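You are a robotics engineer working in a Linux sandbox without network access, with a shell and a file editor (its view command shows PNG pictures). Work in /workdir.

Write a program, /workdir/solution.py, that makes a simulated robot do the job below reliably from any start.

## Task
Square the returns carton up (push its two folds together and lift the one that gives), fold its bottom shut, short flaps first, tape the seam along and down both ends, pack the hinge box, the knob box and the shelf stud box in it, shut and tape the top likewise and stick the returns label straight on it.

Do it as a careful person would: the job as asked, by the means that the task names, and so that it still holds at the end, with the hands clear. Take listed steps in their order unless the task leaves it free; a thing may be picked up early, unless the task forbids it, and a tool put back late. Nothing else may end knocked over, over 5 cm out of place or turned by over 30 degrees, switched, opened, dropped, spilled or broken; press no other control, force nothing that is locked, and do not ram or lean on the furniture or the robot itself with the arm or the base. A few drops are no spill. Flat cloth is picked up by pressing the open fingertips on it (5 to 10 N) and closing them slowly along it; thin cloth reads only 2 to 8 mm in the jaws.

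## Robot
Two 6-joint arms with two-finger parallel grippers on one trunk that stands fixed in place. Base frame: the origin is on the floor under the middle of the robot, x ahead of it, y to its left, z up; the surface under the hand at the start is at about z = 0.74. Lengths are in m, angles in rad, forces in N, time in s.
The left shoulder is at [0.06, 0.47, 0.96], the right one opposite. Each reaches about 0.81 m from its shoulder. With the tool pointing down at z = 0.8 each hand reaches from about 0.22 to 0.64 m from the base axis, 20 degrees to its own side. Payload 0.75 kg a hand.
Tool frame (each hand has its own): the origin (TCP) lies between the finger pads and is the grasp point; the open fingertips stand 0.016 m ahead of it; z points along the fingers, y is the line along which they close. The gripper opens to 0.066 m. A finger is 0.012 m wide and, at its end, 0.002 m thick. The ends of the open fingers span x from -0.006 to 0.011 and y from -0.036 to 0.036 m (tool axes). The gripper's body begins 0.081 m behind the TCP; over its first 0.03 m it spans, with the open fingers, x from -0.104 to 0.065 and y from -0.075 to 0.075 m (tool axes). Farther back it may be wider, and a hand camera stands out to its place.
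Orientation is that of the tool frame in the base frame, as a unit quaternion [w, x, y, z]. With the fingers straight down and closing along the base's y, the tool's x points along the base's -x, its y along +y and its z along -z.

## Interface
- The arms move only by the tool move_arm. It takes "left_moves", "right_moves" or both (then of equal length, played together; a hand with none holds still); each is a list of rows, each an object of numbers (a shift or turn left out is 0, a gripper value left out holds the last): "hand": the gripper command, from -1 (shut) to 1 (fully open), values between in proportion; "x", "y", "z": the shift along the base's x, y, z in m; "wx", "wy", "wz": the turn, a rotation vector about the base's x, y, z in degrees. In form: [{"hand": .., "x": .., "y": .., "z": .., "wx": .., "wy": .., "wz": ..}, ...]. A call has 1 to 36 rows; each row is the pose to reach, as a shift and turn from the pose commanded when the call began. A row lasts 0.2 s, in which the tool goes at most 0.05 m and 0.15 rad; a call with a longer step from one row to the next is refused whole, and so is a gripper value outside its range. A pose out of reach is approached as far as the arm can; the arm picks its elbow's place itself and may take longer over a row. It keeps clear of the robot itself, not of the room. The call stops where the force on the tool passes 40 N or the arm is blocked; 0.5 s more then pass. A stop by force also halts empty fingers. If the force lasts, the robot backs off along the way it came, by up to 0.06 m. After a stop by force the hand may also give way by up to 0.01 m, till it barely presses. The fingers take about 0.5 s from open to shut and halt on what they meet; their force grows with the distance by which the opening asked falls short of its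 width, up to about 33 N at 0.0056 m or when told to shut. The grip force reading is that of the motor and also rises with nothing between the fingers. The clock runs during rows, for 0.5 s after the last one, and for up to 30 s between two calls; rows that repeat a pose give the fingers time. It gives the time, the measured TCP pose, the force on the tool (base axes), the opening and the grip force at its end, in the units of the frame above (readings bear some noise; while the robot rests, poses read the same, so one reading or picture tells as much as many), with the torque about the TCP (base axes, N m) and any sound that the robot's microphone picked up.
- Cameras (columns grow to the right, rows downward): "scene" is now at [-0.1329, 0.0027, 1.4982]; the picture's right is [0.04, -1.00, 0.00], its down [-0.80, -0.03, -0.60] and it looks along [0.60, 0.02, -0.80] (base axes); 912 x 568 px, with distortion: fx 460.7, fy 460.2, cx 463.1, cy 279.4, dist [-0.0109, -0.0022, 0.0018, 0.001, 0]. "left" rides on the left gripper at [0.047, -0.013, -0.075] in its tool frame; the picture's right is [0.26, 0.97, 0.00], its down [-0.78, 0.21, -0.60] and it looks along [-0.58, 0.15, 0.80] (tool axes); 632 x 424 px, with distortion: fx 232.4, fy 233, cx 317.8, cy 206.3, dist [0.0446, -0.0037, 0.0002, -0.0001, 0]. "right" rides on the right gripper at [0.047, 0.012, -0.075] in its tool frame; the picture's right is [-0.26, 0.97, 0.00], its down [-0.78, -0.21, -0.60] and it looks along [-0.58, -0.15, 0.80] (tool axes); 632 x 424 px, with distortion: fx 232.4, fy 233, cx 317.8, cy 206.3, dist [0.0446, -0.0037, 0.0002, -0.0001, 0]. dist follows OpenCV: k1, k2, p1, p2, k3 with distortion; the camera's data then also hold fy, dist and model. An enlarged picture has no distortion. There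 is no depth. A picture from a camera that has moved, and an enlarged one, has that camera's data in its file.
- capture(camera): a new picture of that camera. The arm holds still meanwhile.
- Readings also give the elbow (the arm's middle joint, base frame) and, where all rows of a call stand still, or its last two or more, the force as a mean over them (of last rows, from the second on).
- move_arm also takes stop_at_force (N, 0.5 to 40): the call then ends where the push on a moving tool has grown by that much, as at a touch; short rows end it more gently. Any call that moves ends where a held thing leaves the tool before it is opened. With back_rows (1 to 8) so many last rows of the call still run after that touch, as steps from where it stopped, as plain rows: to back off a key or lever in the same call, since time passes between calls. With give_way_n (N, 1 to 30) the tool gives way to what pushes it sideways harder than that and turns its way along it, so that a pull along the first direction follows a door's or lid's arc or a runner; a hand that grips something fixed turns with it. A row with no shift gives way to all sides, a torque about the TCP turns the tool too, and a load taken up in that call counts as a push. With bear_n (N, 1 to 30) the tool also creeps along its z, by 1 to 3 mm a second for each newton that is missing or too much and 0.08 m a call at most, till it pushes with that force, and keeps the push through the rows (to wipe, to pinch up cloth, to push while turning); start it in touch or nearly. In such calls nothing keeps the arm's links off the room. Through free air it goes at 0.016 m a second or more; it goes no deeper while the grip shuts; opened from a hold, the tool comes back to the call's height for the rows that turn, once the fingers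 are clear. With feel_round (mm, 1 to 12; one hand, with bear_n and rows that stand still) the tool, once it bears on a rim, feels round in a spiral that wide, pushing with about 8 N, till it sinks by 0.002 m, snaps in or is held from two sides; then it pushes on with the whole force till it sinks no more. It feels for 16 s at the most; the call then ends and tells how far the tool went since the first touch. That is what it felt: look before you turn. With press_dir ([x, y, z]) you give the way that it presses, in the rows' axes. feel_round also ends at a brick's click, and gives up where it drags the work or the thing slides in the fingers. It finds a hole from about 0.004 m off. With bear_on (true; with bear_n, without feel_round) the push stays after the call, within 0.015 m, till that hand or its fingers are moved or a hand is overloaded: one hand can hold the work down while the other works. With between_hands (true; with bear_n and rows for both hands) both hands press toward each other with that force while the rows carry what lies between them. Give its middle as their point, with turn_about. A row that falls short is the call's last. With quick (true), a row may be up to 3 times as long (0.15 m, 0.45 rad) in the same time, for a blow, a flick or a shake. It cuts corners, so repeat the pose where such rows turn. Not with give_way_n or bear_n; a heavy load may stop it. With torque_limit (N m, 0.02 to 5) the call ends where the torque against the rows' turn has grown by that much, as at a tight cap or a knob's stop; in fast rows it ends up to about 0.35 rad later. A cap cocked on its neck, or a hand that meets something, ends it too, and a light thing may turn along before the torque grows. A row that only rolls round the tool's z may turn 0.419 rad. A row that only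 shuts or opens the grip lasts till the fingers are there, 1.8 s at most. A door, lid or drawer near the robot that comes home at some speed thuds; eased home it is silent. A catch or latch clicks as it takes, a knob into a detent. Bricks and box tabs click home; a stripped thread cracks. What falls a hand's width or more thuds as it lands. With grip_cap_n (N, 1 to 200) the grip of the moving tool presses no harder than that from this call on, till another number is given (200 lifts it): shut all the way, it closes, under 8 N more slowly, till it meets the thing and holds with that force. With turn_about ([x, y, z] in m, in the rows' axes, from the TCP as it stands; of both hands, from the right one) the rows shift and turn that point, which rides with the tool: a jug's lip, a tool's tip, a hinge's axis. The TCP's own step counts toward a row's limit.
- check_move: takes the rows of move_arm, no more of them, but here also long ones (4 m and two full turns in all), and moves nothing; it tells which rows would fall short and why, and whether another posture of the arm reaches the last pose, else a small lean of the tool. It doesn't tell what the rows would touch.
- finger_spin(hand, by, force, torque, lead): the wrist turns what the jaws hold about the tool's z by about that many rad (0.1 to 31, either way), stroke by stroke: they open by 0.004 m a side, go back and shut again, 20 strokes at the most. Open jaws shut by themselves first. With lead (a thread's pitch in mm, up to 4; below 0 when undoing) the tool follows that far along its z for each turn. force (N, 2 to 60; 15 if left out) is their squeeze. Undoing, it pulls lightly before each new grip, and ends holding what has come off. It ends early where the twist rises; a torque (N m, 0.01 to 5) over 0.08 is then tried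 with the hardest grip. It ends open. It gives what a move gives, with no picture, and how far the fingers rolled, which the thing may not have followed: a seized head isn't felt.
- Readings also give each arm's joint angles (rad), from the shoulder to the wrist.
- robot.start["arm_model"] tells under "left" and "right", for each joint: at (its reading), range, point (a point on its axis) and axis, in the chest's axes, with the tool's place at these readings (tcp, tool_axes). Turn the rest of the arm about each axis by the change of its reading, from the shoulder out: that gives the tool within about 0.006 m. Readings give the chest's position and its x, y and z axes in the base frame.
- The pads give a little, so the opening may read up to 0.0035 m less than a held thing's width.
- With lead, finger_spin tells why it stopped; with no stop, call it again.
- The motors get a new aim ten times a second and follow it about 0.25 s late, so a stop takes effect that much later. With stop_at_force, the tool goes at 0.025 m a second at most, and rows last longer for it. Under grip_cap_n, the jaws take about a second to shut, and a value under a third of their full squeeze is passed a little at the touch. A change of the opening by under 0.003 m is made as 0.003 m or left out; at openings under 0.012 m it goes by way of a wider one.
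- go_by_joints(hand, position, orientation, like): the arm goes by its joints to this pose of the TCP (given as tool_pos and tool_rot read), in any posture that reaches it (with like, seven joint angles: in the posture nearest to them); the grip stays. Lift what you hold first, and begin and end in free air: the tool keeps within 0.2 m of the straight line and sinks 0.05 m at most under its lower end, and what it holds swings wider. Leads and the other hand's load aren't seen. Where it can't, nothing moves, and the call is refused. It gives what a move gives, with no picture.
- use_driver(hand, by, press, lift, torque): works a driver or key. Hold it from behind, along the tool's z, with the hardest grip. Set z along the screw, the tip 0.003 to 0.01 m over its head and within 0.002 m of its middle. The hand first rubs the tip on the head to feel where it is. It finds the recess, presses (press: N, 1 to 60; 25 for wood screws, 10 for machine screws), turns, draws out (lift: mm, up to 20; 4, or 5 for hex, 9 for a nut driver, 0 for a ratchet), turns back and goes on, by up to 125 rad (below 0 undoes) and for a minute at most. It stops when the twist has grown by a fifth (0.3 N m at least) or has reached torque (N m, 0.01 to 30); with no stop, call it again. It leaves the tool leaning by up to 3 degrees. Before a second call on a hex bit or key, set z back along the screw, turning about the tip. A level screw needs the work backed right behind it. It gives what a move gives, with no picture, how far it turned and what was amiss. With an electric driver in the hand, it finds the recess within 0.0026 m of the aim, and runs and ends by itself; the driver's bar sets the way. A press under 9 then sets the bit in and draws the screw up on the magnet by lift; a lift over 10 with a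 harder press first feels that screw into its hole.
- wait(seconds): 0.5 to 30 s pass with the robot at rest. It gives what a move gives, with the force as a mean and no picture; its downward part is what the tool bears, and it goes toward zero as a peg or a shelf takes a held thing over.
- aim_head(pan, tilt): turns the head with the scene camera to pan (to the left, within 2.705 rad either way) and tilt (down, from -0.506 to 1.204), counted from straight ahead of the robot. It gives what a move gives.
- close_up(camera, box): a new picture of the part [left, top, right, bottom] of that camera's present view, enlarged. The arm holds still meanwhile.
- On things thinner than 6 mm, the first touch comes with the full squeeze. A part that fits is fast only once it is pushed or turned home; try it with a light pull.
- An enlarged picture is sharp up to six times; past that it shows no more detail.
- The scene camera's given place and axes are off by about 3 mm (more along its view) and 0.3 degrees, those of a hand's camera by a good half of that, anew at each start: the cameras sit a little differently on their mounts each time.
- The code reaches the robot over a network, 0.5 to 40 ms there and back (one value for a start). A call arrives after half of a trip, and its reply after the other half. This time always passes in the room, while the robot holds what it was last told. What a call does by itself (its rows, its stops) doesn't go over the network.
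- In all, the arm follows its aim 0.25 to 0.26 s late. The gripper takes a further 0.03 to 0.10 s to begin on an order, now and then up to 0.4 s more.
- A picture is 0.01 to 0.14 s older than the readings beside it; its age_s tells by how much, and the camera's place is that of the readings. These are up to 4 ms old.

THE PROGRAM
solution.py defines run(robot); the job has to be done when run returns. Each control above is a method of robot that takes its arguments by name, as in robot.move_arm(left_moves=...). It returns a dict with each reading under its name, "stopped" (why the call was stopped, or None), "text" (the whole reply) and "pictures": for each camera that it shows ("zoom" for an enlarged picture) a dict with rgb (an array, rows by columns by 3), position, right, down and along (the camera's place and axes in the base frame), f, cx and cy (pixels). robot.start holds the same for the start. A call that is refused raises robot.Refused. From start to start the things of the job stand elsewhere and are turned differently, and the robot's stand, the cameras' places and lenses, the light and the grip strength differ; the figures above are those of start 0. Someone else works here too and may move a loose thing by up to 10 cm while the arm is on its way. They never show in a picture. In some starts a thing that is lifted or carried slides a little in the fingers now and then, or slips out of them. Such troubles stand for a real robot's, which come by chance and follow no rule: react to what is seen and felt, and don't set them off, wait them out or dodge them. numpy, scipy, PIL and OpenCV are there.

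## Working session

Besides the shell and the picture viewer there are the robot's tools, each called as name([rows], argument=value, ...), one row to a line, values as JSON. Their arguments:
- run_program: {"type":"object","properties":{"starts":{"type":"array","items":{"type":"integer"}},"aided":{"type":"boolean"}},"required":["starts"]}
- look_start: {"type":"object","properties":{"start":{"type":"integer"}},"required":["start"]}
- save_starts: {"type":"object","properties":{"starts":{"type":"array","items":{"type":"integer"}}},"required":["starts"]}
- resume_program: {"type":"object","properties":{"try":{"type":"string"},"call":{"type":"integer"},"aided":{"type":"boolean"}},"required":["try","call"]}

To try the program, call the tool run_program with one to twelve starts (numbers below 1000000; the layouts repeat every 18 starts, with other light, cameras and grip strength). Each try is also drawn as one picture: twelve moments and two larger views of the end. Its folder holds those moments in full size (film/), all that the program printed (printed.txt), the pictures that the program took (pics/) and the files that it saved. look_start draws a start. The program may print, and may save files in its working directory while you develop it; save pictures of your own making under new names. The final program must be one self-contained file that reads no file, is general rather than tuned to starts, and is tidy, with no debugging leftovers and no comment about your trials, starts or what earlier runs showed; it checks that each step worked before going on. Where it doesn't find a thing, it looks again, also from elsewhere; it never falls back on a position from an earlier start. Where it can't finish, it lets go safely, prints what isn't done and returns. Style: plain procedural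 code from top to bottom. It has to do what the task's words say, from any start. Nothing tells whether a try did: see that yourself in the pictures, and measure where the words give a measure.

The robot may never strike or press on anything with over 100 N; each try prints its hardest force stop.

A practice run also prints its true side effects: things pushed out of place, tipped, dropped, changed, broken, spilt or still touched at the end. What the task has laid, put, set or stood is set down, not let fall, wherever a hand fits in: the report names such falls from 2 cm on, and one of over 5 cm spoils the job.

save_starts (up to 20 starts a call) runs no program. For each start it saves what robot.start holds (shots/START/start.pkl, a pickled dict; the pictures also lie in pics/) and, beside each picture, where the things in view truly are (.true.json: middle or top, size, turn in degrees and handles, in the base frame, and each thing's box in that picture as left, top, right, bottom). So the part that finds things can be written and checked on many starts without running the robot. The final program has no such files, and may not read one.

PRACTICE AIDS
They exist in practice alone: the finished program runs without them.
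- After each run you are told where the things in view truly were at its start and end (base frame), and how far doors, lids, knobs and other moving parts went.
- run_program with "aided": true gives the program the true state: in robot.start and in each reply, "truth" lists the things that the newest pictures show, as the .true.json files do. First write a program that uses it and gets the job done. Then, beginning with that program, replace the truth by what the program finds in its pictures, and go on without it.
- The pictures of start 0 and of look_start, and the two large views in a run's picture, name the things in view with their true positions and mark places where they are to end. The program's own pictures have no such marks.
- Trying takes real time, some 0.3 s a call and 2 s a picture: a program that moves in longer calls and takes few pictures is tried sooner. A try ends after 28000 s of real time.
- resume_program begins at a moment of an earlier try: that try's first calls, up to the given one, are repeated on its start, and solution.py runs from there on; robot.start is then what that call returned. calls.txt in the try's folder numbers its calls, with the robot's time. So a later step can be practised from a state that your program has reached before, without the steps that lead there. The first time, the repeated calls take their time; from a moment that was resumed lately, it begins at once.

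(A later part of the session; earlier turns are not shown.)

```bash
cd /workdir && cat src/c_poses.py src/h_tape.py src/i_tape.py src/z_run.py
```

```text
# ------------------------------------------------------ poses for the steps
# Each function gives poses, or (left, right) pairs of them, for a carton whose middle is at O and whose seam
# has the heading yaw. The same poses serve to choose the places to work at and to do the work.

def dragging(hand, point, lean, swerve=0):
    """Shut fingertips on a point, leaning out from the shoulder."""
    return tip_at(point, leaning(heading(bearing(point - shoulder(hand)) + swerve), lean), -1, TIP_EDGE)


def showing(hand, x, y, way, lean, roll):
    """Open fingers over the table, side on to the head."""
    side = SIDE[hand]
    return tip_at(vec(x, y * side - 0.05, 0.875), leaning(heading(way * side), lean) @ turn(Z, roll * side), 1)


def on_box(centre, way, lean, above, grip):
    """Fingers astride a box whose length lies along way."""
    return tip_at(at_height(centre, TABLE + 0.015 + above) + way * 0.017, leaning(way, lean), grip)


def at_folds(F, yaw, gap, skew=0):
    """Open fingertips against the two folds of the lying carton, whose walls stand at skew."""
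    u, share = heading(yaw), max(skew - 25, 0) / 65
    return (tip_at(F - u * (0.185 + gap), leaning(u, 45 + 5 * share), 1),
            tip_at(F + u * (0.035 + gap + 0.15 * cos(skew)) + Z * 0.15 * sin(skew), leaning(-u, 30 + 25 * share), 1))


def on_flap(hinge, yaw, rise, grip):
    """Pinches a flap that points from its hinge toward the robot, risen by some degrees."""
    along = Z * sin(rise) - heading(yaw + 90) * cos(rise)
    return hinge + along * 0.055, axes(-along, heading(yaw)), grip


def upper_hinge(F, yaw, skew):
    """Where the upper bottom flap of the lying tube is hinged."""
    return F + heading(yaw) * (0.15 * cos(skew) - 0.075) - heading(yaw + 90) * 0.05 + Z * (0.004 + 0.15 * sin(skew))


def standing_up(O, skew):
    """Carries the upper bottom flap of the lying tube up and over, so that it comes to stand around O."""
    height = 0.15 * sin(skew)
    feet = at_height(O, TABLE) - X * height / 2 - Y * 0.04 * cos(skew)
    radius, last = np.hypot(0.175, height), np.degrees(np.arctan2(0.175, -height))
    return [on_flap(feet + (Z * sin(a) - X * cos(a)) * radius, -90, rise, -1)
            for a, rise in zip(np.linspace(75, last, 5), np.linspace(75, 88, 5))]


def short_flap_pinch(O, yaw, skew, lean, grip, bends=(0, 0)):
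    """Fingers astride both short flaps of the standing tube, which are bent inward by some degrees."""
    u, e = heading(yaw), heading(yaw + skew)
    pair = []
    for s, bend in zip((-1, 1), bends):
        out = np.cross(e, Z) * s
        along = Z * cos(lean) + out * sin(lean)
        pair.append((O + u * s * 0.1115 - e * 0.015 + Z * 0.048 + (Z * cos(bend) - out * sin(bend)) * 0.055,
                     turn(np.cross(e, along), 22) @ axes(-along, -e), grip))
    return pair


def folding(O, way, half, angle, radius, lean):
    """Open fingers on the backs of two facing flaps that stand at an angle; way runs from the left to the right one."""
    spot = vec(-0.006 + 0.017 * np.clip((angle - 30) / 50, 0, 1), 0, 0.016)
    return [tip_at(O + Z * 0.05 - inward * half + (inward * sin(angle) + Z * cos(angle)) * radius
                   + (Z * sin(angle) - inward * cos(angle)) * 0.0035, leaning(inward, lean), 1, spot)
            for inward in (way, -way)]


def first_folds(O, yaw):
    return [folding(O - Z * 0.002, heading(yaw), 0.11, *stage) for stage in (
        (-25, 0.062, 38), (15, 0.062, 38), (35, 0.06, 38), (55, 0.055, 38), (75, 0.05, 38), (110, 0.042, 38),
        (138, 0.04, 32))]


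def deep_folds(O, yaw):
    """Shut fingertips push the short flaps on, down between the standing long ones and out toward their walls."""
    u, n = heading(yaw), heading(yaw + 90)
    return [[tip_at(O + Z * 0.0475 + n * 0.03 - inward * 0.11 + (inward * sin(angle) + Z * cos(angle)) * radius
                    + (Z * sin(angle) - inward * cos(angle)) * 0.005, axes(n * 0.32 + inward * slant - Z, -n), -1)
             for inward in (u, -u)] for angle, radius, slant in (
        (40, 0.055, 0.35), (70, 0.05, 0.35), (95, 0.047, 0.32), (120, 0.043, 0.24), (145, 0.04, 0.12), (170, 0.04, 0.03))]


def closing(O, yaw, angle, backer=None):
    """Open fingers on the backs of both long flaps; a backer stays against its wall instead."""
    return [folding(O + Z * 0.001 + heading(yaw) * 0.01, heading(yaw - 90), 0.075,
                    *((0, -0.015, 45) if hand == backer else (angle, 0.064 - angle * 1e-4, 55)))[i]
            for i, hand in enumerate(HANDS)]


def turning(O, yaw, corner, gap, shut=True):
    """Open fingers astride two opposite corners; corner is the heading in which the left one of these points.

    The hands lie flatter and lower on a carton that is not shut, to keep off its standing flaps.
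    """
    u, n, out = heading(yaw), heading(yaw + 90), heading(corner)
    lean, height = (38, 0.025) if shut else (58, -0.005)
    swerve = np.clip(90 - corner, -28, 28)
    spot = u * HALF_LONG * np.sign(out @ u) + n * HALF_WIDE * np.sign(out @ n) + out * gap - heading(corner - swerve) * 0.033
    way, middle = heading(corner + swerve), O + Z * height
    return tip_at(middle + spot, leaning(-way, lean), 1), tip_at(middle - spot, leaning(way, lean), 1)


def turning_round(O, shut=True):
    """The ends of the strokes that turn the carton all the way round."""
    return [turning(O, corner - side, corner, 0.02, shut) for corner in (44, 136) for side in (45, 135)]


def lid(O):
    """The middle of the carton's shut upper face."""
    return O + Z * 0.055


def on_lid(O, yaw, along, across, above, hand, grip):
    """Fingertips on the shut long flaps, reaching in from the hand's side."""
    n = heading(yaw + 90)
    return tip_at(lid(O) + heading(yaw) * along + n * across + Z * above, leaning(-n * SIDE[hand], 58), grip, TIP_EDGE)


def holding_seam(O, yaw, above):
    """The left fingers come down along the swing of their flap, lie across the near half of the seam and keep both flaps down."""
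    return on_lid(O, yaw, -0.071, max(0.4 * above - 0.029, -0.021), above, 'left', 0)


def backing(O, yaw, gap):
    """The open left fingertips stand behind the near wall, opposite the tape gun's roller."""
    u = heading(yaw)
    return tip_at(lid(O) - u * (HALF_LONG + gap) - Z * 0.03, leaning(u, 28), 1, vec(-0.006, 0, 0.016))


def gun_axes(yaw, tilt):
    nose = heading(yaw) * cos(tilt) - Z * sin(tilt)
    top = heading(yaw) * sin(tilt) + Z * cos(tilt)
    return np.column_stack([nose, top, np.cross(nose, top)])


def gun_in_hand():
    """The gun's middle and axes in the right tool's frame."""
    return S['gun in hand']


def roller_in_hand():
    offset, in_hand = gun_in_hand()
    return offset + in_hand @ ROLLER


def gun_load():
    offset, in_hand = gun_in_hand()
    return offset + np.vstack([gun_parts()['roll'][::3], gun_parts()['roller'][::5]]) @ in_hand.T


def holding_gun(point, R, spot=ROLLER):
    """The right hand's pose that gives the gun the axes R and puts a spot of it on a point."""
    offset, in_hand = gun_in_hand()
    return tip_at(point, R @ in_hand.T, -1, offset + in_hand @ spot)


def rolling_up(gun, swerve):
    """From the gun on its side, the right hand rolls it upright on its nose, and lifts it."""
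    middle, R = lying_gun(*gun)
    nose, upright = middle + R @ NOSE, gun_axes(swerve, 40)
    return ([holding_gun(nose + Z * 0.005 * min(share * 10, 1), part_turn(R, upright, share), NOSE)
             for share in np.linspace(0, 0.7, 8)] + [holding_gun(nose + vec(-0.05, 0, 0.08), upright, NOSE)])


def hanging(gun, goal, side, lean):
    """The right hand lifts the gun by its handle's end, and lowers it at goal so that its nose trails and it lies down."""
    (middle, R), (there, Q) = lying_gun(*gun), lying_gun(*goal)
    down = leaning(Q[:, 0] * side * gun[3] * goal[3], 0)
    return ([(middle + R @ GUN_END + Z * up, leaning(R[:, 0] * side, lean), -1) for up in (-0.005, 0.15, 0.31)]
            + [(there + Q @ (GUN_END + X * on) + Z * up, turn(np.cross(Q[:, 0], Z), tilt) @ down, -1) for on, up, tilt in (
                (0.2, 0.3, 0), (0.2, 0.29, 40), (0.13, 0.262, 40), (0.06, 0.24, 40), (-0.02, 0.19, 35), (-0.02, 0.12, 20), (0, 0, 0))])


def taping(O, yaw, along, above, tilt=96):
    """The gun, nose down, with its roller's axle this far along the seam and over the lid.

    At the usual tilt the push on the lid shows as a torque on the grip, but not as one that pries it open.
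    """
    return holding_gun(lid(O) + heading(yaw) * along + Z * above, gun_axes(yaw, tilt))


def rolling_over(O, yaw, roll, gap, pitch):
    """The left fingertips are the pivot; the open right hand rolls the carton by the other long wall.

    Only the very ends of the fingers grip on card, so the right hand has to stay nearly square to the wall.
    """
    n, up = heading(yaw + 90), Z * cos(roll) + heading(yaw) * sin(roll)
    R, middle = axes(n * cos(pitch) - up * sin(pitch), -up * cos(pitch) - n * sin(pitch)), O + up * 0.016
    return (tip_at(middle + n * (HALF_WIDE + gap) + Z * 0.004, leaning(heading(yaw * 0.5 - 80), 62), -1),
            tip_at(middle - n * (HALF_WIDE + gap), R, 1, vec(0.002, 0, 0.016)))


def flipping(start, end, yaw, gap=0):
    high = at_height(start, 0.945), at_height(end, 0.935)
    stages = ([(start, 180, -10)] + [(high[0] + (high[1] - high[0]) * k, 180 - 180 * k, 6 * k - 3) for k in np.linspace(0, 1, 13)]
              + [(end + Z * 0.02, 0, 5), (end, 0, 7)])
    return [rolling_over(O, yaw, roll, gap, pitch) for O, roll, pitch in stages]


def beside(O, yaw, across, above, lean):
    """Open fingertips at both sides of the seam."""
    n = heading(yaw + 90)
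    return [tip_at(O + Z * above + n * s * across, leaning(-n * s, lean), 1) for s in (1, -1)]


def spreading(O, yaw):
    return [beside(O, yaw, *stage) for stage in (
        (0.04, 0.15, 45), (0.04, 0.103, 42), (0.09, 0.098, 40), (0.115, 0.078, 35), (0.12, 0.053, 32), (0.117, 0.03, 30))]


def in_carton(O, yaw, along, above, across=0):
    """The left hand with a box across the open carton, this far above its floor; near an end it leans off the flap."""
    n = heading(yaw + 90)
    middle = O + heading(yaw) * along + n * (across - 0.003)
    p, R, _ = on_box(middle, -n, 16, 0.007 + above, None)
    lean = turn(n, 600 * (np.clip(along, -0.027, 0.027) - along))
    return at_height(middle, p[2]) + lean @ ((p - middle) * FLAT), lean @ R, None


def entering(O, yaw):
    """The left hand brings a box in over the spread long flap, between the standing short ones."""
    return [in_carton(O, yaw, 0, above, across) for above, across in ((0.175, 0.2), (0.17, 0.07), (0.125, 0))]


def short_folds(O, yaw):
    """Shut fingertips reach in from the sides: the left behind the near flap, the right behind the far one."""
    u = heading(yaw)
    stages = [(angle, np.interp(angle, (50, 130), (0.058, 0.046)), np.interp(angle, (0, 140), (45, 20)))
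              for angle in (-30, *range(0, 161, 10))]
    return [[tip_at(O + Z * 0.0475 - inward * 0.11 + (inward * sin(angle) + Z * cos(angle)) * radius
                    + (Z * sin(angle) - inward * cos(angle)) * 0.006, leaning(heading(yaw + way), lean), -1)
             for inward, way in ((u, -65), (-u, 82))] for angle, radius, lean in stages]


def long_folds(O, yaw):
    """The long flaps are started from outside, those of the top from below, as they have been spread."""
    start = ([closing(O, yaw, -45)] if O[2] == BOTTOM_UP else
             [beside(O, yaw, *stage) for stage in ((0.175, 0.06, 55), (0.135, 0.068, 55), (0.11, 0.098, 55))])
    return start + [closing(O, yaw, angle) for angle in range(0, 33, 4)]


def holding_label(point, yaw, pitch, grip):
    """The left hand, closing up and down, with its fingers pitched down along the heading yaw."""
    z = heading(yaw) * cos(pitch) - Z * sin(pitch)
    return point, axes(z, heading(yaw + 90)), grip


def at_feeder(label, along, above, pitch, swerve):
    """Half open fingertips, one over the other, this far in from the label's free end."""
    centre, yaw = label
    R = holding_label(centre, yaw + swerve, pitch, None)[1]
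    return tip_at(centre + heading(yaw) * (along - LABEL_LONG / 2) + Z * above, R, 0.4)


def label_spot(O, yaw):
    return lid(O) + heading(yaw + 90) * 0.03


def dabbing(point, yaw):
    return tip_at(point, leaning(heading(yaw + 90), 30), -1, TIP_EDGE)


# ---------------------------------------------------------------- the tape

def gun_way(gun):
    """The way of rolling this gun upright that suits the right arm."""
    ways = [rolling_up(gun, swerve) for swerve in (-30, -45, -15, -60, 0)]
    return ways[easiest('right', ways, obstacles('gun'))[1]]


def carry_gun(poses, **options):
    require(move(right=poses, **options) and opening('right') > 0.01, 'the tape gun has slipped or caught')


def grip_gun(gun, pose):
    """Grips the handle of the lying gun in a pose, once the hand's camera has shown that the gun is still there."""
    travel(right=gripping(shifted(pose, Z * 0.07), 0.6))
    found = find_gun(look('right'))
    require(not found or same_lie(found, gun, 0.02, 9), 'the tape gun has been moved')
    move(right=shifted(gripping(pose, 0.6), Z * 0.032), speed=0.1)
    settle(['right'])
    require(lower('right', pose), 'a finger has landed on the tape gun')
    grip(['right'], -1)
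    require(0.011 < opening('right') < 0.024, 'the fingers have missed the handle of the tape gun')
    del S['blocks']['gun']


def same_lie(a, b, shift, turned):
    """Whether the gun lies on the same side in both places, and no more than this shifted and turned."""
    return a[3] == b[3] and np.hypot(a[0] - b[0], a[1] - b[1]) < shift and abs(wrap(a[2] - b[2])) < turned


def hang_gun(goal):
    """Lifts the gun by the end of its handle, so that it swings down, and lays it at goal, on either side."""
    gun = see_gun()
    ways = [hanging(gun, (goal[0], goal[1], goal[2] + askew, goal[3]), side, lean)
            for askew in (0, 16, -16) for lean in (0, 20, -20) for side in (1, -1)]
    room, best = easiest('right', ways, obstacles('gun'))
    require(room > -0.005, 'the tape gun lies out of reach')
    way = ways[best]
    grip_gun(gun, way[0])
    S['busy']['right'] = 'hanging gun'
    carry_gun(way[1:3], speed=0.1)
    S['load']['right'] = (drum(-Z * 0.17, 0.07, 0.26) @ way[2][1])
    travel(right=way[3])
    for pose in way[4:]:
        carry_gun(pose, speed=0.07)
        require(lag('right')[2] > -0.02, 'the tape gun does not lie down')
    grip(['right'], 0.6)
    S['busy']['right'], S['load']['right'] = None, ()
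    nudge(['right'], Z * 0.08)
    stand_clear(['right'])
    return see_gun()


def fetch_gun():
    """Brings the gun back to its place after a fall. Where somebody else has moved it, that is its place."""
    before, gun = S['tape gun'], see_gun()
    if 'gun home' not in S or not S['gun astray'] and not same_lie(before, gun, 0.02, 9):
        S['gun home'] = gun
    for _ in range(3):
        if not same_lie(gun, S['gun home'], 0.03, 24):
            S['gun astray'] = True
            gun = hang_gun(S['gun home'])
    require(gun[3] == S['gun home'][3], 'the tape gun does not turn over')
    S['gun astray'] = False
    return gun


def take_gun():
    gun, S['gun in hand'] = fetch_gun(), GUN_AS_TAKEN
    way = gun_way(gun)
    grip_gun(gun, way[0])
    S['busy']['right'], S['load']['right'], S['gun astray'] = 'tape gun', gun_load(), True
    carry_gun(way[1:], spin=24)


def put_gun_back():
    S['gun in hand'] = GUN_AS_TAKEN
    way = gun_way(S['gun home'])
    travel(right=way[-1])
    carry_gun([shifted(pose, Z * 0.002) for pose in way[-2::-1]], speed=0.08, spin=24)
    grip(['right'], 0.4)
    S['busy']['right'], S['load']['right'] = None, ()
    nudge(['right'], Z * 0.08)
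    stand_clear(['right'])
    fetch_gun()


def roller_point():
    p, R, _ = measured('right')
    return p + R @ roller_in_hand()


def twist():
    """The torque that the roller's load puts on the grip: above zero on the lid, below zero on the far wall."""
    return S['reading']['right_ft_torque'] @ heading(S['carton'][1] + 90)


def sight_gun(touching=False):
    """Measures from the head how far aside the gun hangs in the hand; with the roller on the lid, also where it is."""
    p, R, _ = measured('right')
    offset, in_hand = gun_in_hand()
    picture, n = look_close(p + R @ offset, 0.36), heading(S['carton'][1] + 90)
    found = find_hanging_gun(picture, p + R @ offset, R @ in_hand)
    require(found, 'the tape gun is not in the hand')
    seen, hangs = found
    level = lid(S['carton'][0])[2] + 0.012 if touching else roller_point()[2]
    shift = on_level(picture, project(picture, seen), level) - roller_point()
    roller = roller_point() + n * (shift @ n) + Z * shift[2]
    S['gun in hand'] = R.T @ (roller - hangs @ ROLLER - p), R.T @ hangs
    S['load']['right'] = gun_load()


def land_roller():
    """Presses the roller on the far half of the seam, and learns from that where it really is."""
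    travel(right=taping(*S['carton'], 0.07, 0.055))
    sight_gun()
    carry_gun(taping(*S['carton'], 0.07, 0.035), speed=0.1)
    settle(['right'])
    for _ in range(18):
        if twist() > ROLLING_TWIST - 0.07:
            return sight_gun(touching=True)
        carry_gun(aim('right', -Z * np.clip(0.02 * (ROLLING_TWIST - twist()), 0.003, 0.006)), speed=0.05)
    raise RuntimeError('the roller has not met the lid')


def tape_top(first, last):
    """Rolls along the seam out to first and back to last, with an even push, and steers the roller as it goes."""
    O, yaw = S['carton']
    u, n = heading(yaw), heading(yaw + 90)
    land_roller()
    landed = lag('right')
    for along, way in ((first, 1), (last, -1)):
        for _ in range(16):
            miss, given = lid(O) + u * along - roller_point(), lag('right') - landed
            lacking = min(0.015 * (ROLLING_TWIST - twist()), 0.012 + given[2], 0.004)
            if miss @ u * way < 0.004 or miss[2] > (-0.004 if way > 0 else 0.004) or abs(given @ u) > 0.025:
                break
            carry_gun(aim('right', -Z * lacking + n * 0.6 * (miss @ n) + u * np.clip(miss @ u, -0.012, 0.012)), speed=0.05)
    carry_gun(aim('right', Z * 0.075 - (lag('right') - landed) * FLAT), speed=0.1)


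def tape_wall():
    """Backs the carton with the left hand, presses the roller on the far wall and rolls it down.

    The gun leans so that its weight adds to the push, which a weak grip alone could not bear. The arm gives
    most across its own length, so the push is aimed that way lest the roller drift aside.
    """
    O, yaw = S['carton']
    u, n = heading(yaw), heading(yaw + 90)
    land_roller()
    carry_gun([taping(O, yaw, *spot) for spot in ((0.07, 0.045), (0.146, 0.04, WALL_TILT))], speed=0.1)
    if S['busy']['left']:
        nudge(['left'], Z * 0.05)
        S['busy']['left'] = None
    travel(left=backing(O, yaw, 0.02))
    move(backing(O, yaw, -0.002), taping(O, yaw, 0.146, -0.006, WALL_TILT), speed=0.08)
    settle(['right'])
    soft = heading(bearing(roller_point() - shoulder('right')) + 90)
    push = -(soft * (soft @ u) + 0.2 * u) / ((soft @ u) ** 2 + 0.2)
    sinking, gripped, wanted = False, opening('right'), twist() - WALL_TWIST
    for _ in range(40):
        miss = lid(O) - Z * 0.006 - roller_point()
        if opening('right') - gripped > (0.0028 if sinking else 0.0015) or miss @ u > -0.07:
            wanted = max(wanted, twist())
        lacking = twist() - wanted
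        sinking = sinking or lacking < 0.05
        if miss[2] > 0.038:
            break
        step = push * np.clip(0.02 * lacking, -0.002, 0.005) if sinking or lacking < 0.75 else -u * 0.005
        carry_gun(aim('right', step + n * 0.4 * (miss @ n) + Z * (-0.005 if sinking else 0.5 * miss[2])), speed=0.05)
    S['trim']['right'] = Z * GUN_SAG, S['trim']['right'][1]
    carry_gun([taping(O, yaw, *spot) for spot in ((0.15, -0.04, WALL_TILT), (0.15, 0.05, WALL_TILT), (0.08, 0.08, 95))], speed=0.1)
    move(left=[backing(O, yaw, 0.015), shifted(backing(O, yaw, 0.015), Z * 0.06)], speed=0.1)


def tape_gaps():
    """Looks at the seam: the places along its top that lack tape, and whether the near wall has its tape."""
    O, yaw = see_standing()
    return find_tape(look_close(lid(O) - heading(yaw) * 0.025, 0.29), O, yaw)


def tape_half(wall):
    """Tapes the gaps in the far half of the seam, while the left hand holds the carton, and if asked the far wall."""
    gaps = [along for along in tape_gaps()[0] if along > 0]
    if S['busy']['left']:
        nudge(['left'], -Z * max(0.018 + lag('left')[2], 0), speed=0.05)
    elif gaps:
        hold_carton()
    take_gun()
    for beyond in (0.006, 0.01, 0.014):
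        if gaps:
            tape_top(max(gaps) + beyond, min(gaps) - beyond)
            O, yaw = S['carton']
            carry_gun(shifted(taping(O, yaw, 0.1, 0.07), -heading(yaw + 90) * 0.08))
            gaps = [along for along in tape_gaps()[0] if along > 0]
    require(len(gaps) < 3, 'the tape does not take')
    if wall:
        see_standing()
        tape_wall()
    put_gun_back()


def hold_carton():
    approach(left=holding_seam(*see_standing(), 0.025))
    require(press(['left'], 0.018), 'the left hand has missed the carton')
    S['busy']['left'] = 'seam'


def tape_seam():
    """Tapes the far half, turns the carton end for end and goes on so, until both ends have been seen taped."""
    far_wall, far_gaps = False, True
    for _ in range(8):
        if far_gaps or not far_wall:
            persist(tape_half, not far_wall, hands=['right'])
            let_go(['left'])
        stand_clear()
        gaps, near_wall = tape_gaps()
        if far_wall and near_wall and not gaps:
            return
        arrange(to_tape(S['carton'][0][2]), SEAM_YAWS, 180)
        far_wall, far_gaps = near_wall, any(along < 0 for along in gaps)
    raise RuntimeError('the tape has gaps')


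# ------------------------------------------------------------------ the job

def back_out(hand):
    """Lifts the hand a little; near the carton, so far that it and its load are clear of any flap."""
    points = hand_points([aim(hand)], S['load'][hand])[0]
    near = points[distance(points * FLAT, S['blocks'].get('carton', [])) < 0.03, 2]
    rise = max(S['carton'][0][2] + 0.135 - near.min(), 0.05) if len(near) else 0.05
    move(**{hand: raised(hand, aim(hand), rise)}, speed=0.12)


def let_go(hands=HANDS):
    """Lays down what the hands still hold, opens them and brings them to rest."""
    call('wait', seconds=1.5)
    for hand in hands:
        held = S['busy'][hand]
        if held == 'tape gun' and opening(hand) > 0.01 or held in BOXES and opening(hand) > 0.022:
            back_out(hand)
            try:
                put_gun_back() if held == 'tape gun' else put_box_back(hand)
                continue
            except RuntimeError:
                if S['busy'][hand] and opening(hand) > 0.01:
                    take_stock([hand], True)
                    press([hand], 0.006, 0.3)
        S['busy'][hand], S['load'][hand] = None, ()
        if held != 'seam':
            grip([hand], max(jaws(opening(hand) + 0.02), 0))
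    for hand in hands:
        back_out(hand)
    stand_clear(hands)


def persist(action, *arguments, hands=HANDS):
    """Runs an action that starts from what it sees; after trouble, lets go and runs it anew, three times in all."""
    for _ in range(2):
        try:
            return action(*arguments)
        except RuntimeError as trouble:
            print('Trying again, because', trouble)
            let_go(hands)
    return action(*arguments)


def square_up():
    persist(push_folds)
    persist(stand_up)
    persist(make_square)


def shut_bottom():
    if S['flaps'][1] < 70:
        lay_short_flaps()
    if S['flaps'][1] < 90:
        arrange(to_fold_short, [-90])
        sink_short_flaps()
    arrange(to_shut(BOTTOM_UP), SEAM_YAWS)
    fold_long()


def pack():
    persist(turn_over)
    persist(spread_flaps)
    for name, along, above in PACKING:
        persist(pack_box, name, along, above)


def shut_top():
    if S['flaps'][1] < 90:
        if S['flaps'][0] > -30:
            spread_flaps()
        fold_short()
    fold_long()


def label():
    arrange(to_label, SEAM_YAWS)
    S['label depth'] = 0
    persist(take_label)
    stick_label()


def run(robot):
    start_up(robot)
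    steps = [('finding the things', get_bearings), ('clearing the table', clear_boxes),
             ('squaring the carton up', square_up), ('folding its bottom shut', lambda: persist(shut_bottom)),
             ('taping its bottom', tape_seam), ('packing the boxes', pack),
             ('folding its top shut', lambda: persist(shut_top)), ('taping its top', tape_seam), ('labelling it', label)]
    try:
        while steps:
            steps[0][1]()
            del steps[0]
        print('The carton is packed, taped and labelled.')
    except RuntimeError as trouble:
        print('Stopped, because %s. Not done: %s.' % (trouble, ', '.join(what for what, _ in steps)))
        try:
            let_go()
        except RuntimeError as trouble:
            print('The hands are not at rest, because', trouble)
```

```bash
cd /workdir && cat src/d_places.py src/e_find.py src/k_label.py; cat dev/harness.py | head -120
```

```text
# ---------------------------------------------------------- places to work
# For a carton over the origin with its seam at some heading, each to_... function gives what a step needs:
# the poses of the left hand, those of the right hand, points that the carton and the tape gun take up,
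# and how far behind the table's near edge the carton's middle has to lie.

PLACES = np.array([(x, y, 0) for x in np.arange(0.31, 0.52, 0.01) for y in np.arange(-0.3, 0.1, 0.01)])
SEAM_YAWS = (-20, -30, -10, 0, 10)
SETBACK = {BOTTOM_UP: 0.115, UPRIGHT: 0.085}
LYING, BOTTOM, TOP = Z * TABLE, Z * BOTTOM_UP, Z * UPRIGHT


def footprint(yaw, half_long=HALF_LONG, half_wide=HALF_WIDE):
    return [heading(yaw) * a * half_long + heading(yaw + 90) * b * half_wide + Z * 0.75
            for a in np.linspace(-1, 1, 7) for b in np.linspace(-1, 1, 5)]


def to_square(yaw):
    left, right = zip(at_folds(LYING, yaw, 0.022), at_folds(LYING, yaw, 0, 40), at_folds(LYING, yaw, 0, 88))
    pinch = on_flap(upper_hinge(LYING, yaw, 48), yaw, 45, 0.6)
    return left, right + (pinch, shifted(pinch, -0.03 * pinch[1][:, 2])), footprint(yaw, 0.185, 0.125), 0.06


def to_stand(yaw):
    left, right = short_flap_pinch(BOTTOM, yaw, 48, 15, 0.6)
    return [left], [right] + standing_up(BOTTOM, 48), footprint(yaw, 0.165, 0.07), 0.09


def to_fold_short(yaw):
    pairs = [short_flap_pinch(BOTTOM, yaw, skew, 4, -1) for skew in (70, 90, 120, 150)]
    return (*zip(*pairs, *first_folds(BOTTOM, yaw), *deep_folds(BOTTOM, yaw)), footprint(yaw), 0.1)


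def to_turn(z, shut):
    disc = [point for yaw in range(0, 180, 30) for point in footprint(yaw, HALF_LONG + 0.01, HALF_WIDE + 0.008)]
    return lambda yaw: (*zip(*turning_round(Z * z, shut)), disc, SETBACK[z])


def to_tape(z):
    def needs(yaw):
        poses = [taping(Z * z, yaw, *spot) for spot in ((-0.015, 0.012), (0.11, 0.06), (0.155, 0.05, WALL_TILT), (0.155, -0.045, WALL_TILT))]
        gun = hand_points(poses, gun_load())[:, len(GRIPPER) + len(FINGERS):].reshape(-1, 3)
        return [holding_seam(Z * z, yaw, 0), backing(Z * z, yaw, 0.015)], poses, footprint(yaw) + list(gun), SETBACK[z]
    return needs


def to_shut(z):
    def needs(yaw):
        left, right = zip(*long_folds(Z * z, yaw)[::2], *[closing(Z * z, yaw, angle, hand) for angle in (60, 90) for hand in HANDS])
        hold, tape, solid, setback = to_tape(z)(yaw)
        return [*left, *hold, holding_seam(Z * z, yaw, 0.075)], [*right, *tape], solid, setback
    return needs


def to_lift(yaw):
    return (*zip(*flipping(BOTTOM, TOP, yaw)[:2]), footprint(yaw), 0.11)


def to_pack(yaw):
    left, right = zip(*flipping(BOTTOM, TOP, yaw)[1:], *spreading(TOP, yaw), *short_folds(TOP, yaw)[::2])
    boxes = [in_carton(TOP, yaw, along, above) for _, along, above in PACKING] + entering(TOP, yaw)[1:]
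    legs = [heading(yaw) * 0.17 * cos(a) + heading(yaw + 90) * side * HALF_WIDE + Z * (0.937 + 0.17 * sin(a))
            for a in (-40, -20, 0, 20) for side in (-1, 1)]
    shut_left, shut_right, solid, setback = to_shut(UPRIGHT)(yaw)
    return list(left) + boxes + shut_left, list(right) + shut_right, solid + legs, setback


def to_label(yaw):
    spot, u = label_spot(TOP, yaw), heading(yaw)
    return ([holding_label(spot - u * back + Z * above, yaw, 20, -1) for back, above in ((0.055, 0.08), (0.085, 0.01))],
            [dabbing(spot + u * along, yaw) for along in (-0.04, 0.05)], footprint(yaw), 0.085)


def margin(needs, yaw, blocks, places):
    left, right, solid, setback = needs(yaw)
    return np.min([clearance(np.array(solid), blocks, places), places[:, 0] - S['near edge'] - setback]
                  + [ease(hand, poses, blocks, places) for hand, poses in zip(HANDS, (left, right)) if poses], axis=0)


def choose(needs, yaws, here, blocks):
    """The place near here and the heading that suit a step best, and the margin that they leave."""
    best = None
    for rank, yaw in enumerate(yaws):
        margins = margin(needs, yaw, blocks, PLACES)
        scores = np.minimum(margins, 0.025) - 0.05 * np.linalg.norm(PLACES - here * FLAT, axis=1) - 0.001 * rank
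        if best is None or scores.max() > best[0]:
            best = scores.max(), PLACES[scores.argmax()], yaw, margins[scores.argmax()]
    return best[1:]


def suits(needs, O, yaw, best):
    """Whether the step can as well be done where the carton is."""
    return margin(needs, yaw, obstacles('carton'), (O * FLAT)[None])[0] > min(0.012, best - 0.006)


def plan_work():
    """Notes the room that the work on the carton will take, so that the boxes can be kept out of it."""
    blocks = obstacles('carton', *BOXES)
    here, yaw = S['carton']
    cloud = []
    for needs, yaws in ((to_square, (-90, -80, -100)), (to_stand, [-90]), (to_fold_short, [-90]),
                        (to_turn(BOTTOM_UP, False), [0]), (to_shut(BOTTOM_UP), SEAM_YAWS),
                        (to_turn(BOTTOM_UP, True), [0]), (to_pack, SEAM_YAWS)):
        here, yaw, _ = choose(needs, yaws, here, blocks)
        left, right, solid, _ = needs(yaw)
        cloud += [here + solid, here + hand_points(list(left) + list(right)).reshape(-1, 3)]
    S['work room'] = np.vstack(cloud)
    S['packing place'] = here, yaw


# ---------------------------------------------------------- keeping track

def face(pan, tilt=0.9):
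    if S.get('gaze') != (pan, tilt):
        call('aim_head', pan=pan, tilt=tilt)
        S['gaze'] = pan, tilt
    return look()


def search(what, finder):
    """Looks for a thing from the head; if need be with the empty hands out of the way and from other angles."""
    found = finder(face(-0.1))
    if found:
        return found
    stand_clear([hand for hand in HANDS if not S['busy'][hand]])
    for gaze in ((-0.1, 0.95), (-0.5, 0.9), (0.3, 0.9), (-0.1, 0.7)):
        found = finder(face(*gaze))
        if found:
            face(-0.1)
            return found
    raise RuntimeError('I cannot find ' + what)


def see(what, finder, place):
    """Finds a thing in an enlarged view of where it was, else by a search."""
    if what in S:
        found = finder(look_close(place(S[what]), 0.3))
        if found and np.linalg.norm(place(found) - place(S[what])) < 0.06:
            S[what] = found
            return found
    found = search('the ' + what, finder)
    S[what] = finder(look_close(place(found), 0.3)) or found
    return S[what]


def box_block(name, centre, yaw):
    return block(centre, yaw, *BOXES[name][1:3], TABLE + BOXES[name][3])


def see_box(name):
    """Finds a box from the head or, where something hides it, with the left hand's camera."""
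    try:
        see(name, lambda picture: find_box(picture, name), lambda found: found[0])
    except RuntimeError:
        S[name] = peer_for_box(name)
    S['blocks'][name] = [box_block(name, *S[name])]
    return S[name]


def peer_for_box(name):
    last = [S[name][0]] if name in S else []
    for spot in last + [vec(x, y, 0) for y in (0.3, 0.1, -0.1) for x in (0.3, 0.5)]:
        way = unit((spot - shoulder('left')) * FLAT)
        pose = raised('left', tip_at(at_height(spot, 0.96) - way * 0.06, leaning(way, 10), 1), 0.01)
        if ease('left', [pose], obstacles())[0] > 0:
            travel(left=pose, exact=False)
            found = find_box(look('left'), name)
            if found:
                return found
    raise RuntimeError('I cannot find the ' + name)


def see_label():
    centre, yaw = see('label', find_label, lambda found: found[0])
    S['blocks']['feeder'] = [block(centre + heading(yaw) * 0.026, yaw, 0.12, 0.118, LABEL_HEIGHT),
                             block(centre, yaw, LABEL_LONG, LABEL_WIDE, LABEL_HEIGHT)]
    return centre, yaw


def see_gun():
    found = see('tape gun', find_gun, lambda found: lying_gun(*found)[0])
    middle, R = lying_gun(*found)
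    S['blocks']['gun'] = [block(middle + R @ spot, found[2], length, width, TABLE + 0.058) for spot, length, width in (
        (ROLL, 0.1, 0.1), (vec(-0.09, -0.0175, 0), 0.13, 0.024), (vec(0.11, -0.035, 0), 0.09, 0.06))]
    return found


def note_carton(O, yaw, shape):
    """Notes where the carton is; shape holds the corners of its panels for a carton over the origin along x."""
    size = np.ptp(shape, axis=(0, 1))
    S['carton'], S['carton shape'] = (O, yaw), shape
    S['blocks']['carton'] = [block(O, yaw, size[0], size[1], shape[..., 2].max() + 0.004)]


def see_carton(parts, z, rest=(), steps=(), stiffness=0.0):
    """Finds the carton by a model of it; gives the model's values after x, y and yaw."""
    O, yaw = S['carton']

    def finder(picture):
        values, match = find_carton(picture, parts, (O[0], O[1], yaw, *rest), (0.01, 0.01, 4, *steps), stiffness)
        return match > 0.82 and list(values)

    x, y, yaw, *rest = finder(look_close(at_height(O, z + 0.03), 0.46)) or search('the carton', finder)
    note_carton(vec(x, y, z), yaw, parts(0, 0, 0, *rest))
    return rest


def approach(left=None, right=None):
    """Brings the hands up to the carton as it was last seen, and makes sure that it has not been moved meanwhile."""
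    travel(left, right)
    (O, yaw), shape = S['carton'], S['carton shape']
    (x, y, now), match = find_carton(look_close(O + Z * 0.03, 0.46), lambda x, y, yaw: shape @ turn(Z, yaw).T + (x, y, 0),
                                     (O[0], O[1], yaw), (0.01, 0.01, 4))
    if match > 0.82 and (np.hypot(x - O[0], y - O[1]) > 0.016 or abs(now - yaw) > 8):
        note_carton(vec(x, y, O[2]), now, shape)
        raise RuntimeError('the carton has been moved')


def see_flat():
    see_carton(lambda x, y, yaw: lying_panels(x, y, yaw, 2), TABLE)
    return S['carton']


def see_tube(skew):
    """Finds the carton on its feet with all flaps open; gives the angle between its walls and its short flaps' bends."""
    skew, *flaps = see_carton(lambda *values: standing_panels(BOTTOM_UP, *values), BOTTOM_UP, (skew, 0, 0, 0, 0),
                              (8, 10, 10, 10, 10), vec(0, 0, 0, 0, 1, 1, 1, 1) * 0.001)
    return skew, flaps[2:]


def see_standing():
    """Finds the squared carton, whose upper flaps stand about as noted (long ones, short ones)."""
    z, (long, short) = S['carton'][0][2], S['flaps']
    if min(long, short) >= 90:
        see_carton(lambda x, y, yaw: standing_panels(z, x, y, yaw, 90, 90, 90, 90, 90), z)
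    else:
        see_carton(lambda x, y, yaw, *flaps: standing_panels(z, x, y, yaw, 90, *flaps), z, (long, long, short, short),
                   (10, 10, 10, 10), vec(0, 0, 0, 1, 1, 1, 1) * 0.001)
    return S['carton']


def survey():
    stand_clear()
    S['near edge'], S['left edge'], S['blocks']['leaflet'], S['drawings'] = search('the table', find_table)
    see_label()
    see_gun()
    for name in BOXES:
        see_box(name)
    card = search('the carton', lambda picture: patches(morph(picture['card'], cv2.MORPH_OPEN, 3), 1))[0]
    S['carton'] = on_level(S['scene view'], middle_of(card), TABLE), -90
    see_flat()
    see_flat()


def adopt(offsets):
    S['eye offsets'] = offsets[:6]
    for hand, (azimuth, upper, elbow, *wrist) in zip(HANDS, offsets[6:].reshape(2, 6)):
        S['joint offsets'][hand] = vec(azimuth, upper, upper + elbow, *wrist)


def calibrate():
    """Shows the fingertips to the head in many poses, and finds from that how its camera and the joints are off."""
    adopt(np.zeros(18))
    sightings = []
    for stance in ((0.38, 0.4, -70, 10, 0), (0.36, 0.34, 30, 10, 0), (0.36, 0.36, -120, 35, 0), (0.46, 0.3, -130, 20, -60),
                   (0.46, 0.16, -100, 35, 0), (0.42, 0.1, -120, 40, -45), (0.42, 0.1, -90, 60, 0), (0.36, 0.1, -90, 65, 80),
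                   (0.4, 0.1, -60, 45, 45), (0.36, 0.1, -90, 15, 0)):
        poses = {hand: showing(hand, *stance) for hand in HANDS if ease(hand, [showing(hand, *stance)], obstacles())[0] > 0.01}
        if poses:
            travel(**poses, exact=False)
        for hand in poses:
            picture = look_close(as_read(hand)[0], 0.2)
            for side in (1, -1):
                pixel = find_fingertip(picture, as_read(hand), side)
                if pixel is not None:
                    camera = {key: picture[key] for key in ('position', 'right', 'down', 'along', 'f', 'cx', 'cy')}
                    sightings.append((hand, as_read(hand), side, camera, pixel))
    require(min(sum(seen[0] == hand for seen in sightings) for hand in HANDS) > 4, 'I cannot see my fingertips')
    usual = np.r_[0.003, 0.003, 0.007, np.radians([0.3, 0.3, 0.3] + [0.4, 0.4, 0.4, 2, 2, 3] * 2)]

    def misfit(shares):
        adopt(shares * usual)
        misses = []
        for hand, pose, side, camera, pixel in sightings:
            p, R, _ = offset(hand, pose)
            miss = (project(true_view(camera, 'scene'), p + R @ (FINGERTIP * (1, side, 1))) - pixel) / camera['f'] / 0.002
            misses.append(miss / np.sqrt(1 + np.linalg.norm(miss) / 2))
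        return np.concatenate(misses + [shares])

    adopt(least_squares(misfit, np.zeros(18), max_nfev=15).x * usual)


def get_bearings():
    persist(survey)
    persist(calibrate)
    persist(survey)
    plan_work()


# --------------------------------------------------------------- the label

def take_label():
    """Pinches the label's free end, peels it off its feeder and brings it over the carton."""
    stand_clear()
    label, (O, yaw) = see_label(), see_standing()
    ways = [[at_feeder(label, along + S['label depth'], above, pitch, swerve) for along, above in (
        (-0.025, 0.008), (0.015, -0.001), (0.009, 0.004), (-0.004, 0.028), (-0.034, 0.12))]
        for swerve in (0, -15, 15) for pitch in (25, 35, 45)]
    way = ways[easiest('left', ways, obstacles('feeder'), 0.012)[1]]
    travel(left=way[0])
    move(left=way[1], speed=0.05)
    settle(['left'])
    grip(['left'], -1)
    S['busy']['left'], S['load']['left'] = 'label', [vec(x, y * z, z) for x in (-0.04, 0.04) for y in (-0.2, 0.2) for z in (0.02, 0.11)]
    move(left=[gripping(pose, -1) for pose in way[2:]], speed=0.04)
    swerve = wrap(bearing(way[0][1][:, 2]) - label[1])
    travel(left=holding_label(label_spot(O, yaw) - heading(yaw) * 0.055 + Z * 0.085, yaw + swerve, 20, -1))
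    left_behind = find_label(look_close(label[0], 0.3))
    if left_behind and np.linalg.norm(left_behind[0] - label[0]) < 0.11:
        S['label depth'] += 0.005
        raise RuntimeError('the fingers have missed the label')


def stick_label():
    """Lays the label on the lid, aligned by sight, sticks its far end down, lets go and presses it on all along."""
    O, yaw = S['carton']
    u, n, spot = heading(yaw), heading(yaw + 90), label_spot(O, yaw)
    nudge(['left'], -Z * 0.074, speed=0.05)
    middle, lies = find_laid_label(look_close(spot, 0.22), spot) or (spot, yaw)
    if abs(lies - yaw) > 4 or abs((spot - middle) @ n) > 0.008:
        (p, R, _), aslant = aim('left'), turn(Z, yaw - lies)
        pose = middle + n * ((spot - middle) @ n) + aslant @ (p - middle), aslant @ R, None
        move(left=[aim('left', Z * 0.06), shifted(pose, Z * 0.06), pose], speed=0.05)
    travel(right=dabbing(spot + u * 0.04 + Z * 0.025, yaw))
    require(press(['right'], 0.012), 'the fingertip has missed the label')
    grip(['left'], -0.6)
    p, R, _ = aim('left')
    move(left=[(p + (Z * 0.003 - u * 0.014) * k, turn(n, 5 * k) @ R, None) for k in (1, 2, 3)], speed=0.04)
    S['busy']['left'], S['load']['left'] = None, ()
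    nudge(['left'], Z * 0.06, speed=0.06)
    stand_clear(['left'])
    for along in (0.02, 0, -0.02, -0.04, 0.05):
        move(right=[aim('right', Z * 0.05), dabbing(spot + u * along + Z * 0.012, yaw)], speed=0.1)
        press(['right'], 0.012)
    nudge(['right'], Z * 0.07)
    stand_clear(['right'])
    O, yaw = see_standing()
    found = find_laid_label(look_close(lid(O), 0.26), label_spot(O, yaw))
    require(found, 'the label is not on the carton')
    require(abs(wrap(found[1] - yaw, 180)) < 10, 'the label has gone on crooked')


# ---- development harness ----
import pickle as _pk, base64 as _b64, zlib as _zl, time as _tm, traceback as _tb
np.set_printoptions(precision=3, suppress=True, linewidth=200)
T = {}; _LOG = {}; _PICS = []; V = {'n': _BASE, 'verbose': 0, 'keep': 0}
class _Spy:
    def __init__(s, robot): s._r = robot; s.start = robot.start; s.Refused = robot.Refused
    def __getattr__(s, name):
        f = getattr(s._r, name)
        def g(**kw):
            r = f(**kw); V['n'] += 1; V['last'] = r
            if 'truth' in r:
                T.clear(); T.update({t['name']: t for t in r['truth']}); old = V.setdefault('all', {})
                for k, t in T.items():
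                    if k in old and 'centre' in t and ('box' in k or 'gun' in k or 'feeder' in k or k == 'returns carton') and 'left_tool_pos' in r:
                        d = vec(*t['centre']) - old[k]['centre']; near = min(np.linalg.norm(vec(*r[h + '_tool_pos']) - old[k]['centre']) for h in HANDS)
                        if np.linalg.norm(d) > 0.012 and abs(d[2]) < 0.004 and not any(S.get('busy', {}).values()) and (k != 'returns carton' or near > 0.2) and V.get('seen', {}).get(k, 0) > V['n'] - 8 and not ('box' in k and V.get('packed')):
                            print('   MOVED #%d' % V['n'], k, np.round(d * 1000), '%.0f' % wrap(t['yaw'] - old[k]['yaw']), 'hand %.2f' % near)
                    V.setdefault('seen', {})[k] = V['n']
                old.update(T)
            if name in ('capture', 'close_up') and V['keep']:
                _PICS.append((V['n'], {k: (cv2.imencode('.jpg', v, [1, 97])[1] if k == 'rgb' else v) for k, v in list(r['pictures'].values())[0].items()}, dict(T), {k: v for k, v in S.items() if k in ('carton', 'flaps', 'scene wood', 'left wood', 'right wood', 'gun in hand', 'eye offsets', 'joint offsets', 'command', 'trim', 'near edge', 'left edge')}, {k: v for k, v in S['reading'].items() if k not in ('pictures', 'truth')}))
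            if r.get('sound') and 'none' not in str(r['sound']).lower(): print('   SOUND #%d' % V['n'], r['sound'])
            if name == 'move_arm':
                if r['stopped']: print('   STOP #%d' % V['n'], r['stopped'])
                for line in r['text'].split('\n'):
                    if 'short by' in line: print('   SHORT #%d' % V['n'], line[:260])
                if V['verbose']: S['reading'] = r; V['show'] = 1
            return r
        return g
def hands(tag=''):
    r = S['reading']; s = '   %s #%d' % (tag, V['n'])
    for h in HANDS: s += ' %s%s lag%s F%s o%.0f' % (h[0], measured(h)[0], np.round(lag(h) * 1000).astype(int), np.round(r[h + '_contact_force']).astype(int), opening(h) * 1000)
    print(s)
def true_carton():
    c = T.get('returns carton'); w = [(k, T['returns carton %s wall' % k]) for k in ('left', 'right', 'back') if 'returns carton %s wall' % k in T]
    if not c or not w: return None
    th = 180 - w[0][1]['now'] if w[0][0] == 'back' else w[0][1]['now']
    u = heading(c['yaw']); t = unit(-vec(*w[0][1]['axis'])); u = unit(u - t * (u @ t)); n = np.cross(u, t)
    return vec(*c['centre']) + 0.00175 * n + 0.075 * (cos(th) * u + sin(th) * n), bearing(u), t, th
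def cs():
    c = true_carton()
    s = 'O%s y%.1f t%s th%.1f ' % (c[0], c[1], np.round(c[2], 1), c[3]) if c else ' '.join('w%.1f' % f['now'] for k, f in T.items() if 'left wall' in k) + ' '
    for k, f in sorted(T.items()):
        if 'flap' in k and abs(f['now']) > 3: s += '%s=%.0f ' % (''.join(w[0] for w in k.split()[2:4]), f['now'])
    return s
def brief():
    c = true_carton(); O, yaw = S['carton']
    return ('C%s %.0f' % (np.round((c[0] - O) @ turn(Z, yaw) * 1000).astype(int), wrap(c[1] - yaw, 180)) if c else '') + cs().split(']')[-1]
def mark(tag=''):
    d = {k: v for k, v in S.items() if k != 'robot' and not k.endswith(' view')}
    d['reading'] = {k: v for k, v in S['reading'].items() if k not in ('pictures', 'truth')}
    if 'scene view' in S: d['scene view'] = {k: (v.shape if k == 'rgb' else v) for k, v in S['scene view'].items() if k == 'rgb' or np.size(v) < 10}
    _LOG[V['n']] = _pk.dumps(d); print('MARK %d %s t=%.0f real=%.0f %s' % (V['n'], tag, S['reading']['t'], _tm.time() - V['t0'], cs()))
def _after(name, report):
    if name not in globals(): return
    f = globals()[name]
    def g(*a, **k):
        r = f(*a, **k)
        try: report(r, *a, **k)
        except Exception as e: print('   (monitor %s: %r)' % (name, e))
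        return r
    g.__name__ = name; globals()[name] = g
def _err(name, c, yaw, off=0):
    t = T.get(name)
    return '%s %.0f' % (c[:2], yaw) + (' err %s %.1f' % (np.round((c[:2] - t['centre'][:2]) * 1000), wrap(yaw - t['yaw'] - off, 180)) if t else ' no truth')
def _carton_report(r, *a, **k):
    c = true_carton(); O, yaw = S['carton']
    print('   carton #%d %s %.1f %s m%.2f' % (V['n'], O[:2], yaw, np.round(r), V.get('match', 0)), 'err %s %.1f' % (np.round((O - c[0])[:2] * 1000), wrap(yaw - c[1], 180)) if c else '', cs().split(']')[-1])
def _move_report(r, *a, **k):
    if V.pop('show', 0): hands(brief() if V['verbose'] > 1 else '')
    for h in HANDS:
        q = S['reading'][h + '_joint angles']
        if (q[5] < -0.05) != V.get('back' + h, False): V['back' + h] = q[5] < -0.05; print('   wrist', h, 'bent back' if q[5] < -0.05 else 'usual', '#%d' % V['n'])
_after('move', _move_report)
_after('find_carton', lambda r, *a, **k: V.update(match=r[1]))
_after('see_carton', _carton_report)
_after('see_box', lambda r, name: print('   %s #%d' % (name, V['n']), _err(name, *r)))
_after('see_label', lambda r: print('   label', _err('returns label', *r, 90)))
_after('see_gun', lambda r: print('   gun', _err('blue tape gun', vec(*r[:2]), r[2]), r[3]))
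_after('choose', lambda r, needs, *a: V.get('quiet') or print('   choose', needs.__qualname__.split('.')[0], r[0][:2], r[1], '%.0f' % (r[2] * 1000)))
_after('take_box', lambda r, hand, name, grasp: (hands('took %s %s' % (name, np.round(grasp, 2))), name in T and print('      box-tip', np.round(measured(hand)[1].T @ (T[name]['centre'] - measured(hand)[0] - measured(hand)[1] @ TIP) * 1000), T[name]['tilt'])))
_after('find_tape', lambda r, *a: print('   tape #%d' % V['n'], ''.join('.' if any(abs(g - a) < 0.001 for g in r[0]) else '#' for a in np.linspace(-0.099, 0.099, 10)), 'near wall', r[1]))
def _gun_report(r, *a, **k):
    o, ih = gun_in_hand(); d = np.degrees(turn_between(np.diag([-1.0, 1, -1]), ih)); print('   sight #%d roller' % V['n'], np.round((roller_in_hand() - vec(-0.1855, -0.033, -0.007)) * 1000), 'turn', np.round(d))
_after('sight_gun', _gun_report)
def roller(tag=''):
    O, yaw = S['carton']; B = turn(Z, yaw); print('   %s #%d roller %s lag %s F%s o%.0f' % (tag, V['n'], np.round((roller_point() - lid(O)) @ B * 1000), np.round(lag('right') @ B * 1000), np.round(S['reading']['right_contact_force'] @ B), opening('right') * 1000))
def true_gun():
    from scipy.optimize import least_squares
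    g = T['blue tape gun']; c = vec(*g['centre']); d = c - g['handles'][0]; R0 = measured('right')[1] @ gun_in_hand()[1]
    def f(v):
        R = Rotation.from_rotvec(v).as_matrix() @ R0
        return np.r_[(R @ vec(0.093, 0.0175, 0) - d) / 0.0007, (np.degrees(np.arccos(R[2, 2])) - g['tilt']) / 0.4, wrap(bearing(R[:, 0]) - g['yaw']) / 0.4 * np.hypot(R[0, 0], R[1, 0]), v * 8]
    R = Rotation.from_rotvec(least_squares(f, vec(.01, .01, .01)).x).as_matrix() @ R0
    return c + R @ ROLLER, R
def truly(tag=''):
    c = true_carton(); s = ''
    if c and 'blue tape gun' in T:
        B = turn(Z, wrap(c[1], 180)); P, R = true_gun(); s = 'TRUE %s t%.0f sw%.0f' % (np.round((P - lid(c[0])) @ B * 1000), np.degrees(np.arctan2(-R[2, 0], (R[:, 0] @ B)[0])), np.degrees(np.arcsin((R[:, 0] @ B)[1]))) + ' C%s %.0f' % (np.round((c[0] - S['carton'][0]) @ B * 1000)[:2], wrap(c[1] - S['carton'][1], 180))
    O, yaw = S['carton']; B = turn(Z, yaw)
    print('   %s #%d %s lag%s F%s M%.2f o%.1f %s' % (tag, V['n'], np.round((roller_point() - lid(O)) @ B * 1000).astype(int), np.round(lag('right') @ B * 1000).astype(int), np.round(S['reading']['right_contact_force'] @ B).astype(int), S['reading']['right_ft_torque'] @ B[:, 1], opening('right') * 1000, s))
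_after('carry_gun', lambda r, *a, **k: V.get('roll') and truly())

_after('tape_wall', lambda r: print('   wall done'))
_after('fold_short', lambda r: V.update(packed=1))
def _label_report(r, *a):
    t = T.get('returns label'); print('   held label #%d' % V['n'], r and (r[0], round(r[1], 1)), t and (vec(*t['centre']), t['yaw'] + 90, t.get('tilt')))
_after('find_held_label', _label_report)
_after('calibrate', lambda r: print('   calibration eye', np.round(S['eye offsets'][:3] * 1000), np.round(np.degrees(S['eye offsets'][3:]), 1), *[np.round(np.degrees(S['joint offsets'][h]), 1) for h in HANDS]))
def _gunfind_report(r, pic):
    if pic['f'] < 300 and pic['rgb'].shape[0] == 424: print('   gun by hand', r and _err('blue tape gun', vec(*r[:2]), r[2]))
_after('find_gun', _gunfind_report)
_after('flap_raised', lambda r, *a: print('   raised flap', r, cs().split(']')[-1]))
_plan = plan_work
def plan_work(): V['quiet'] = 1; _plan(); V['quiet'] = 0
for _n in _TRACE.split(): _after(_n, lambda r, *a, _n=_n, **k: mark(_n))
def blank(): call('close_up', camera='scene', box=[0, 0, 64, 40])
def peek(size=0.4, point=None): look_close(S['carton'][0] + Z * 0.03 if point is None else point, size)
```

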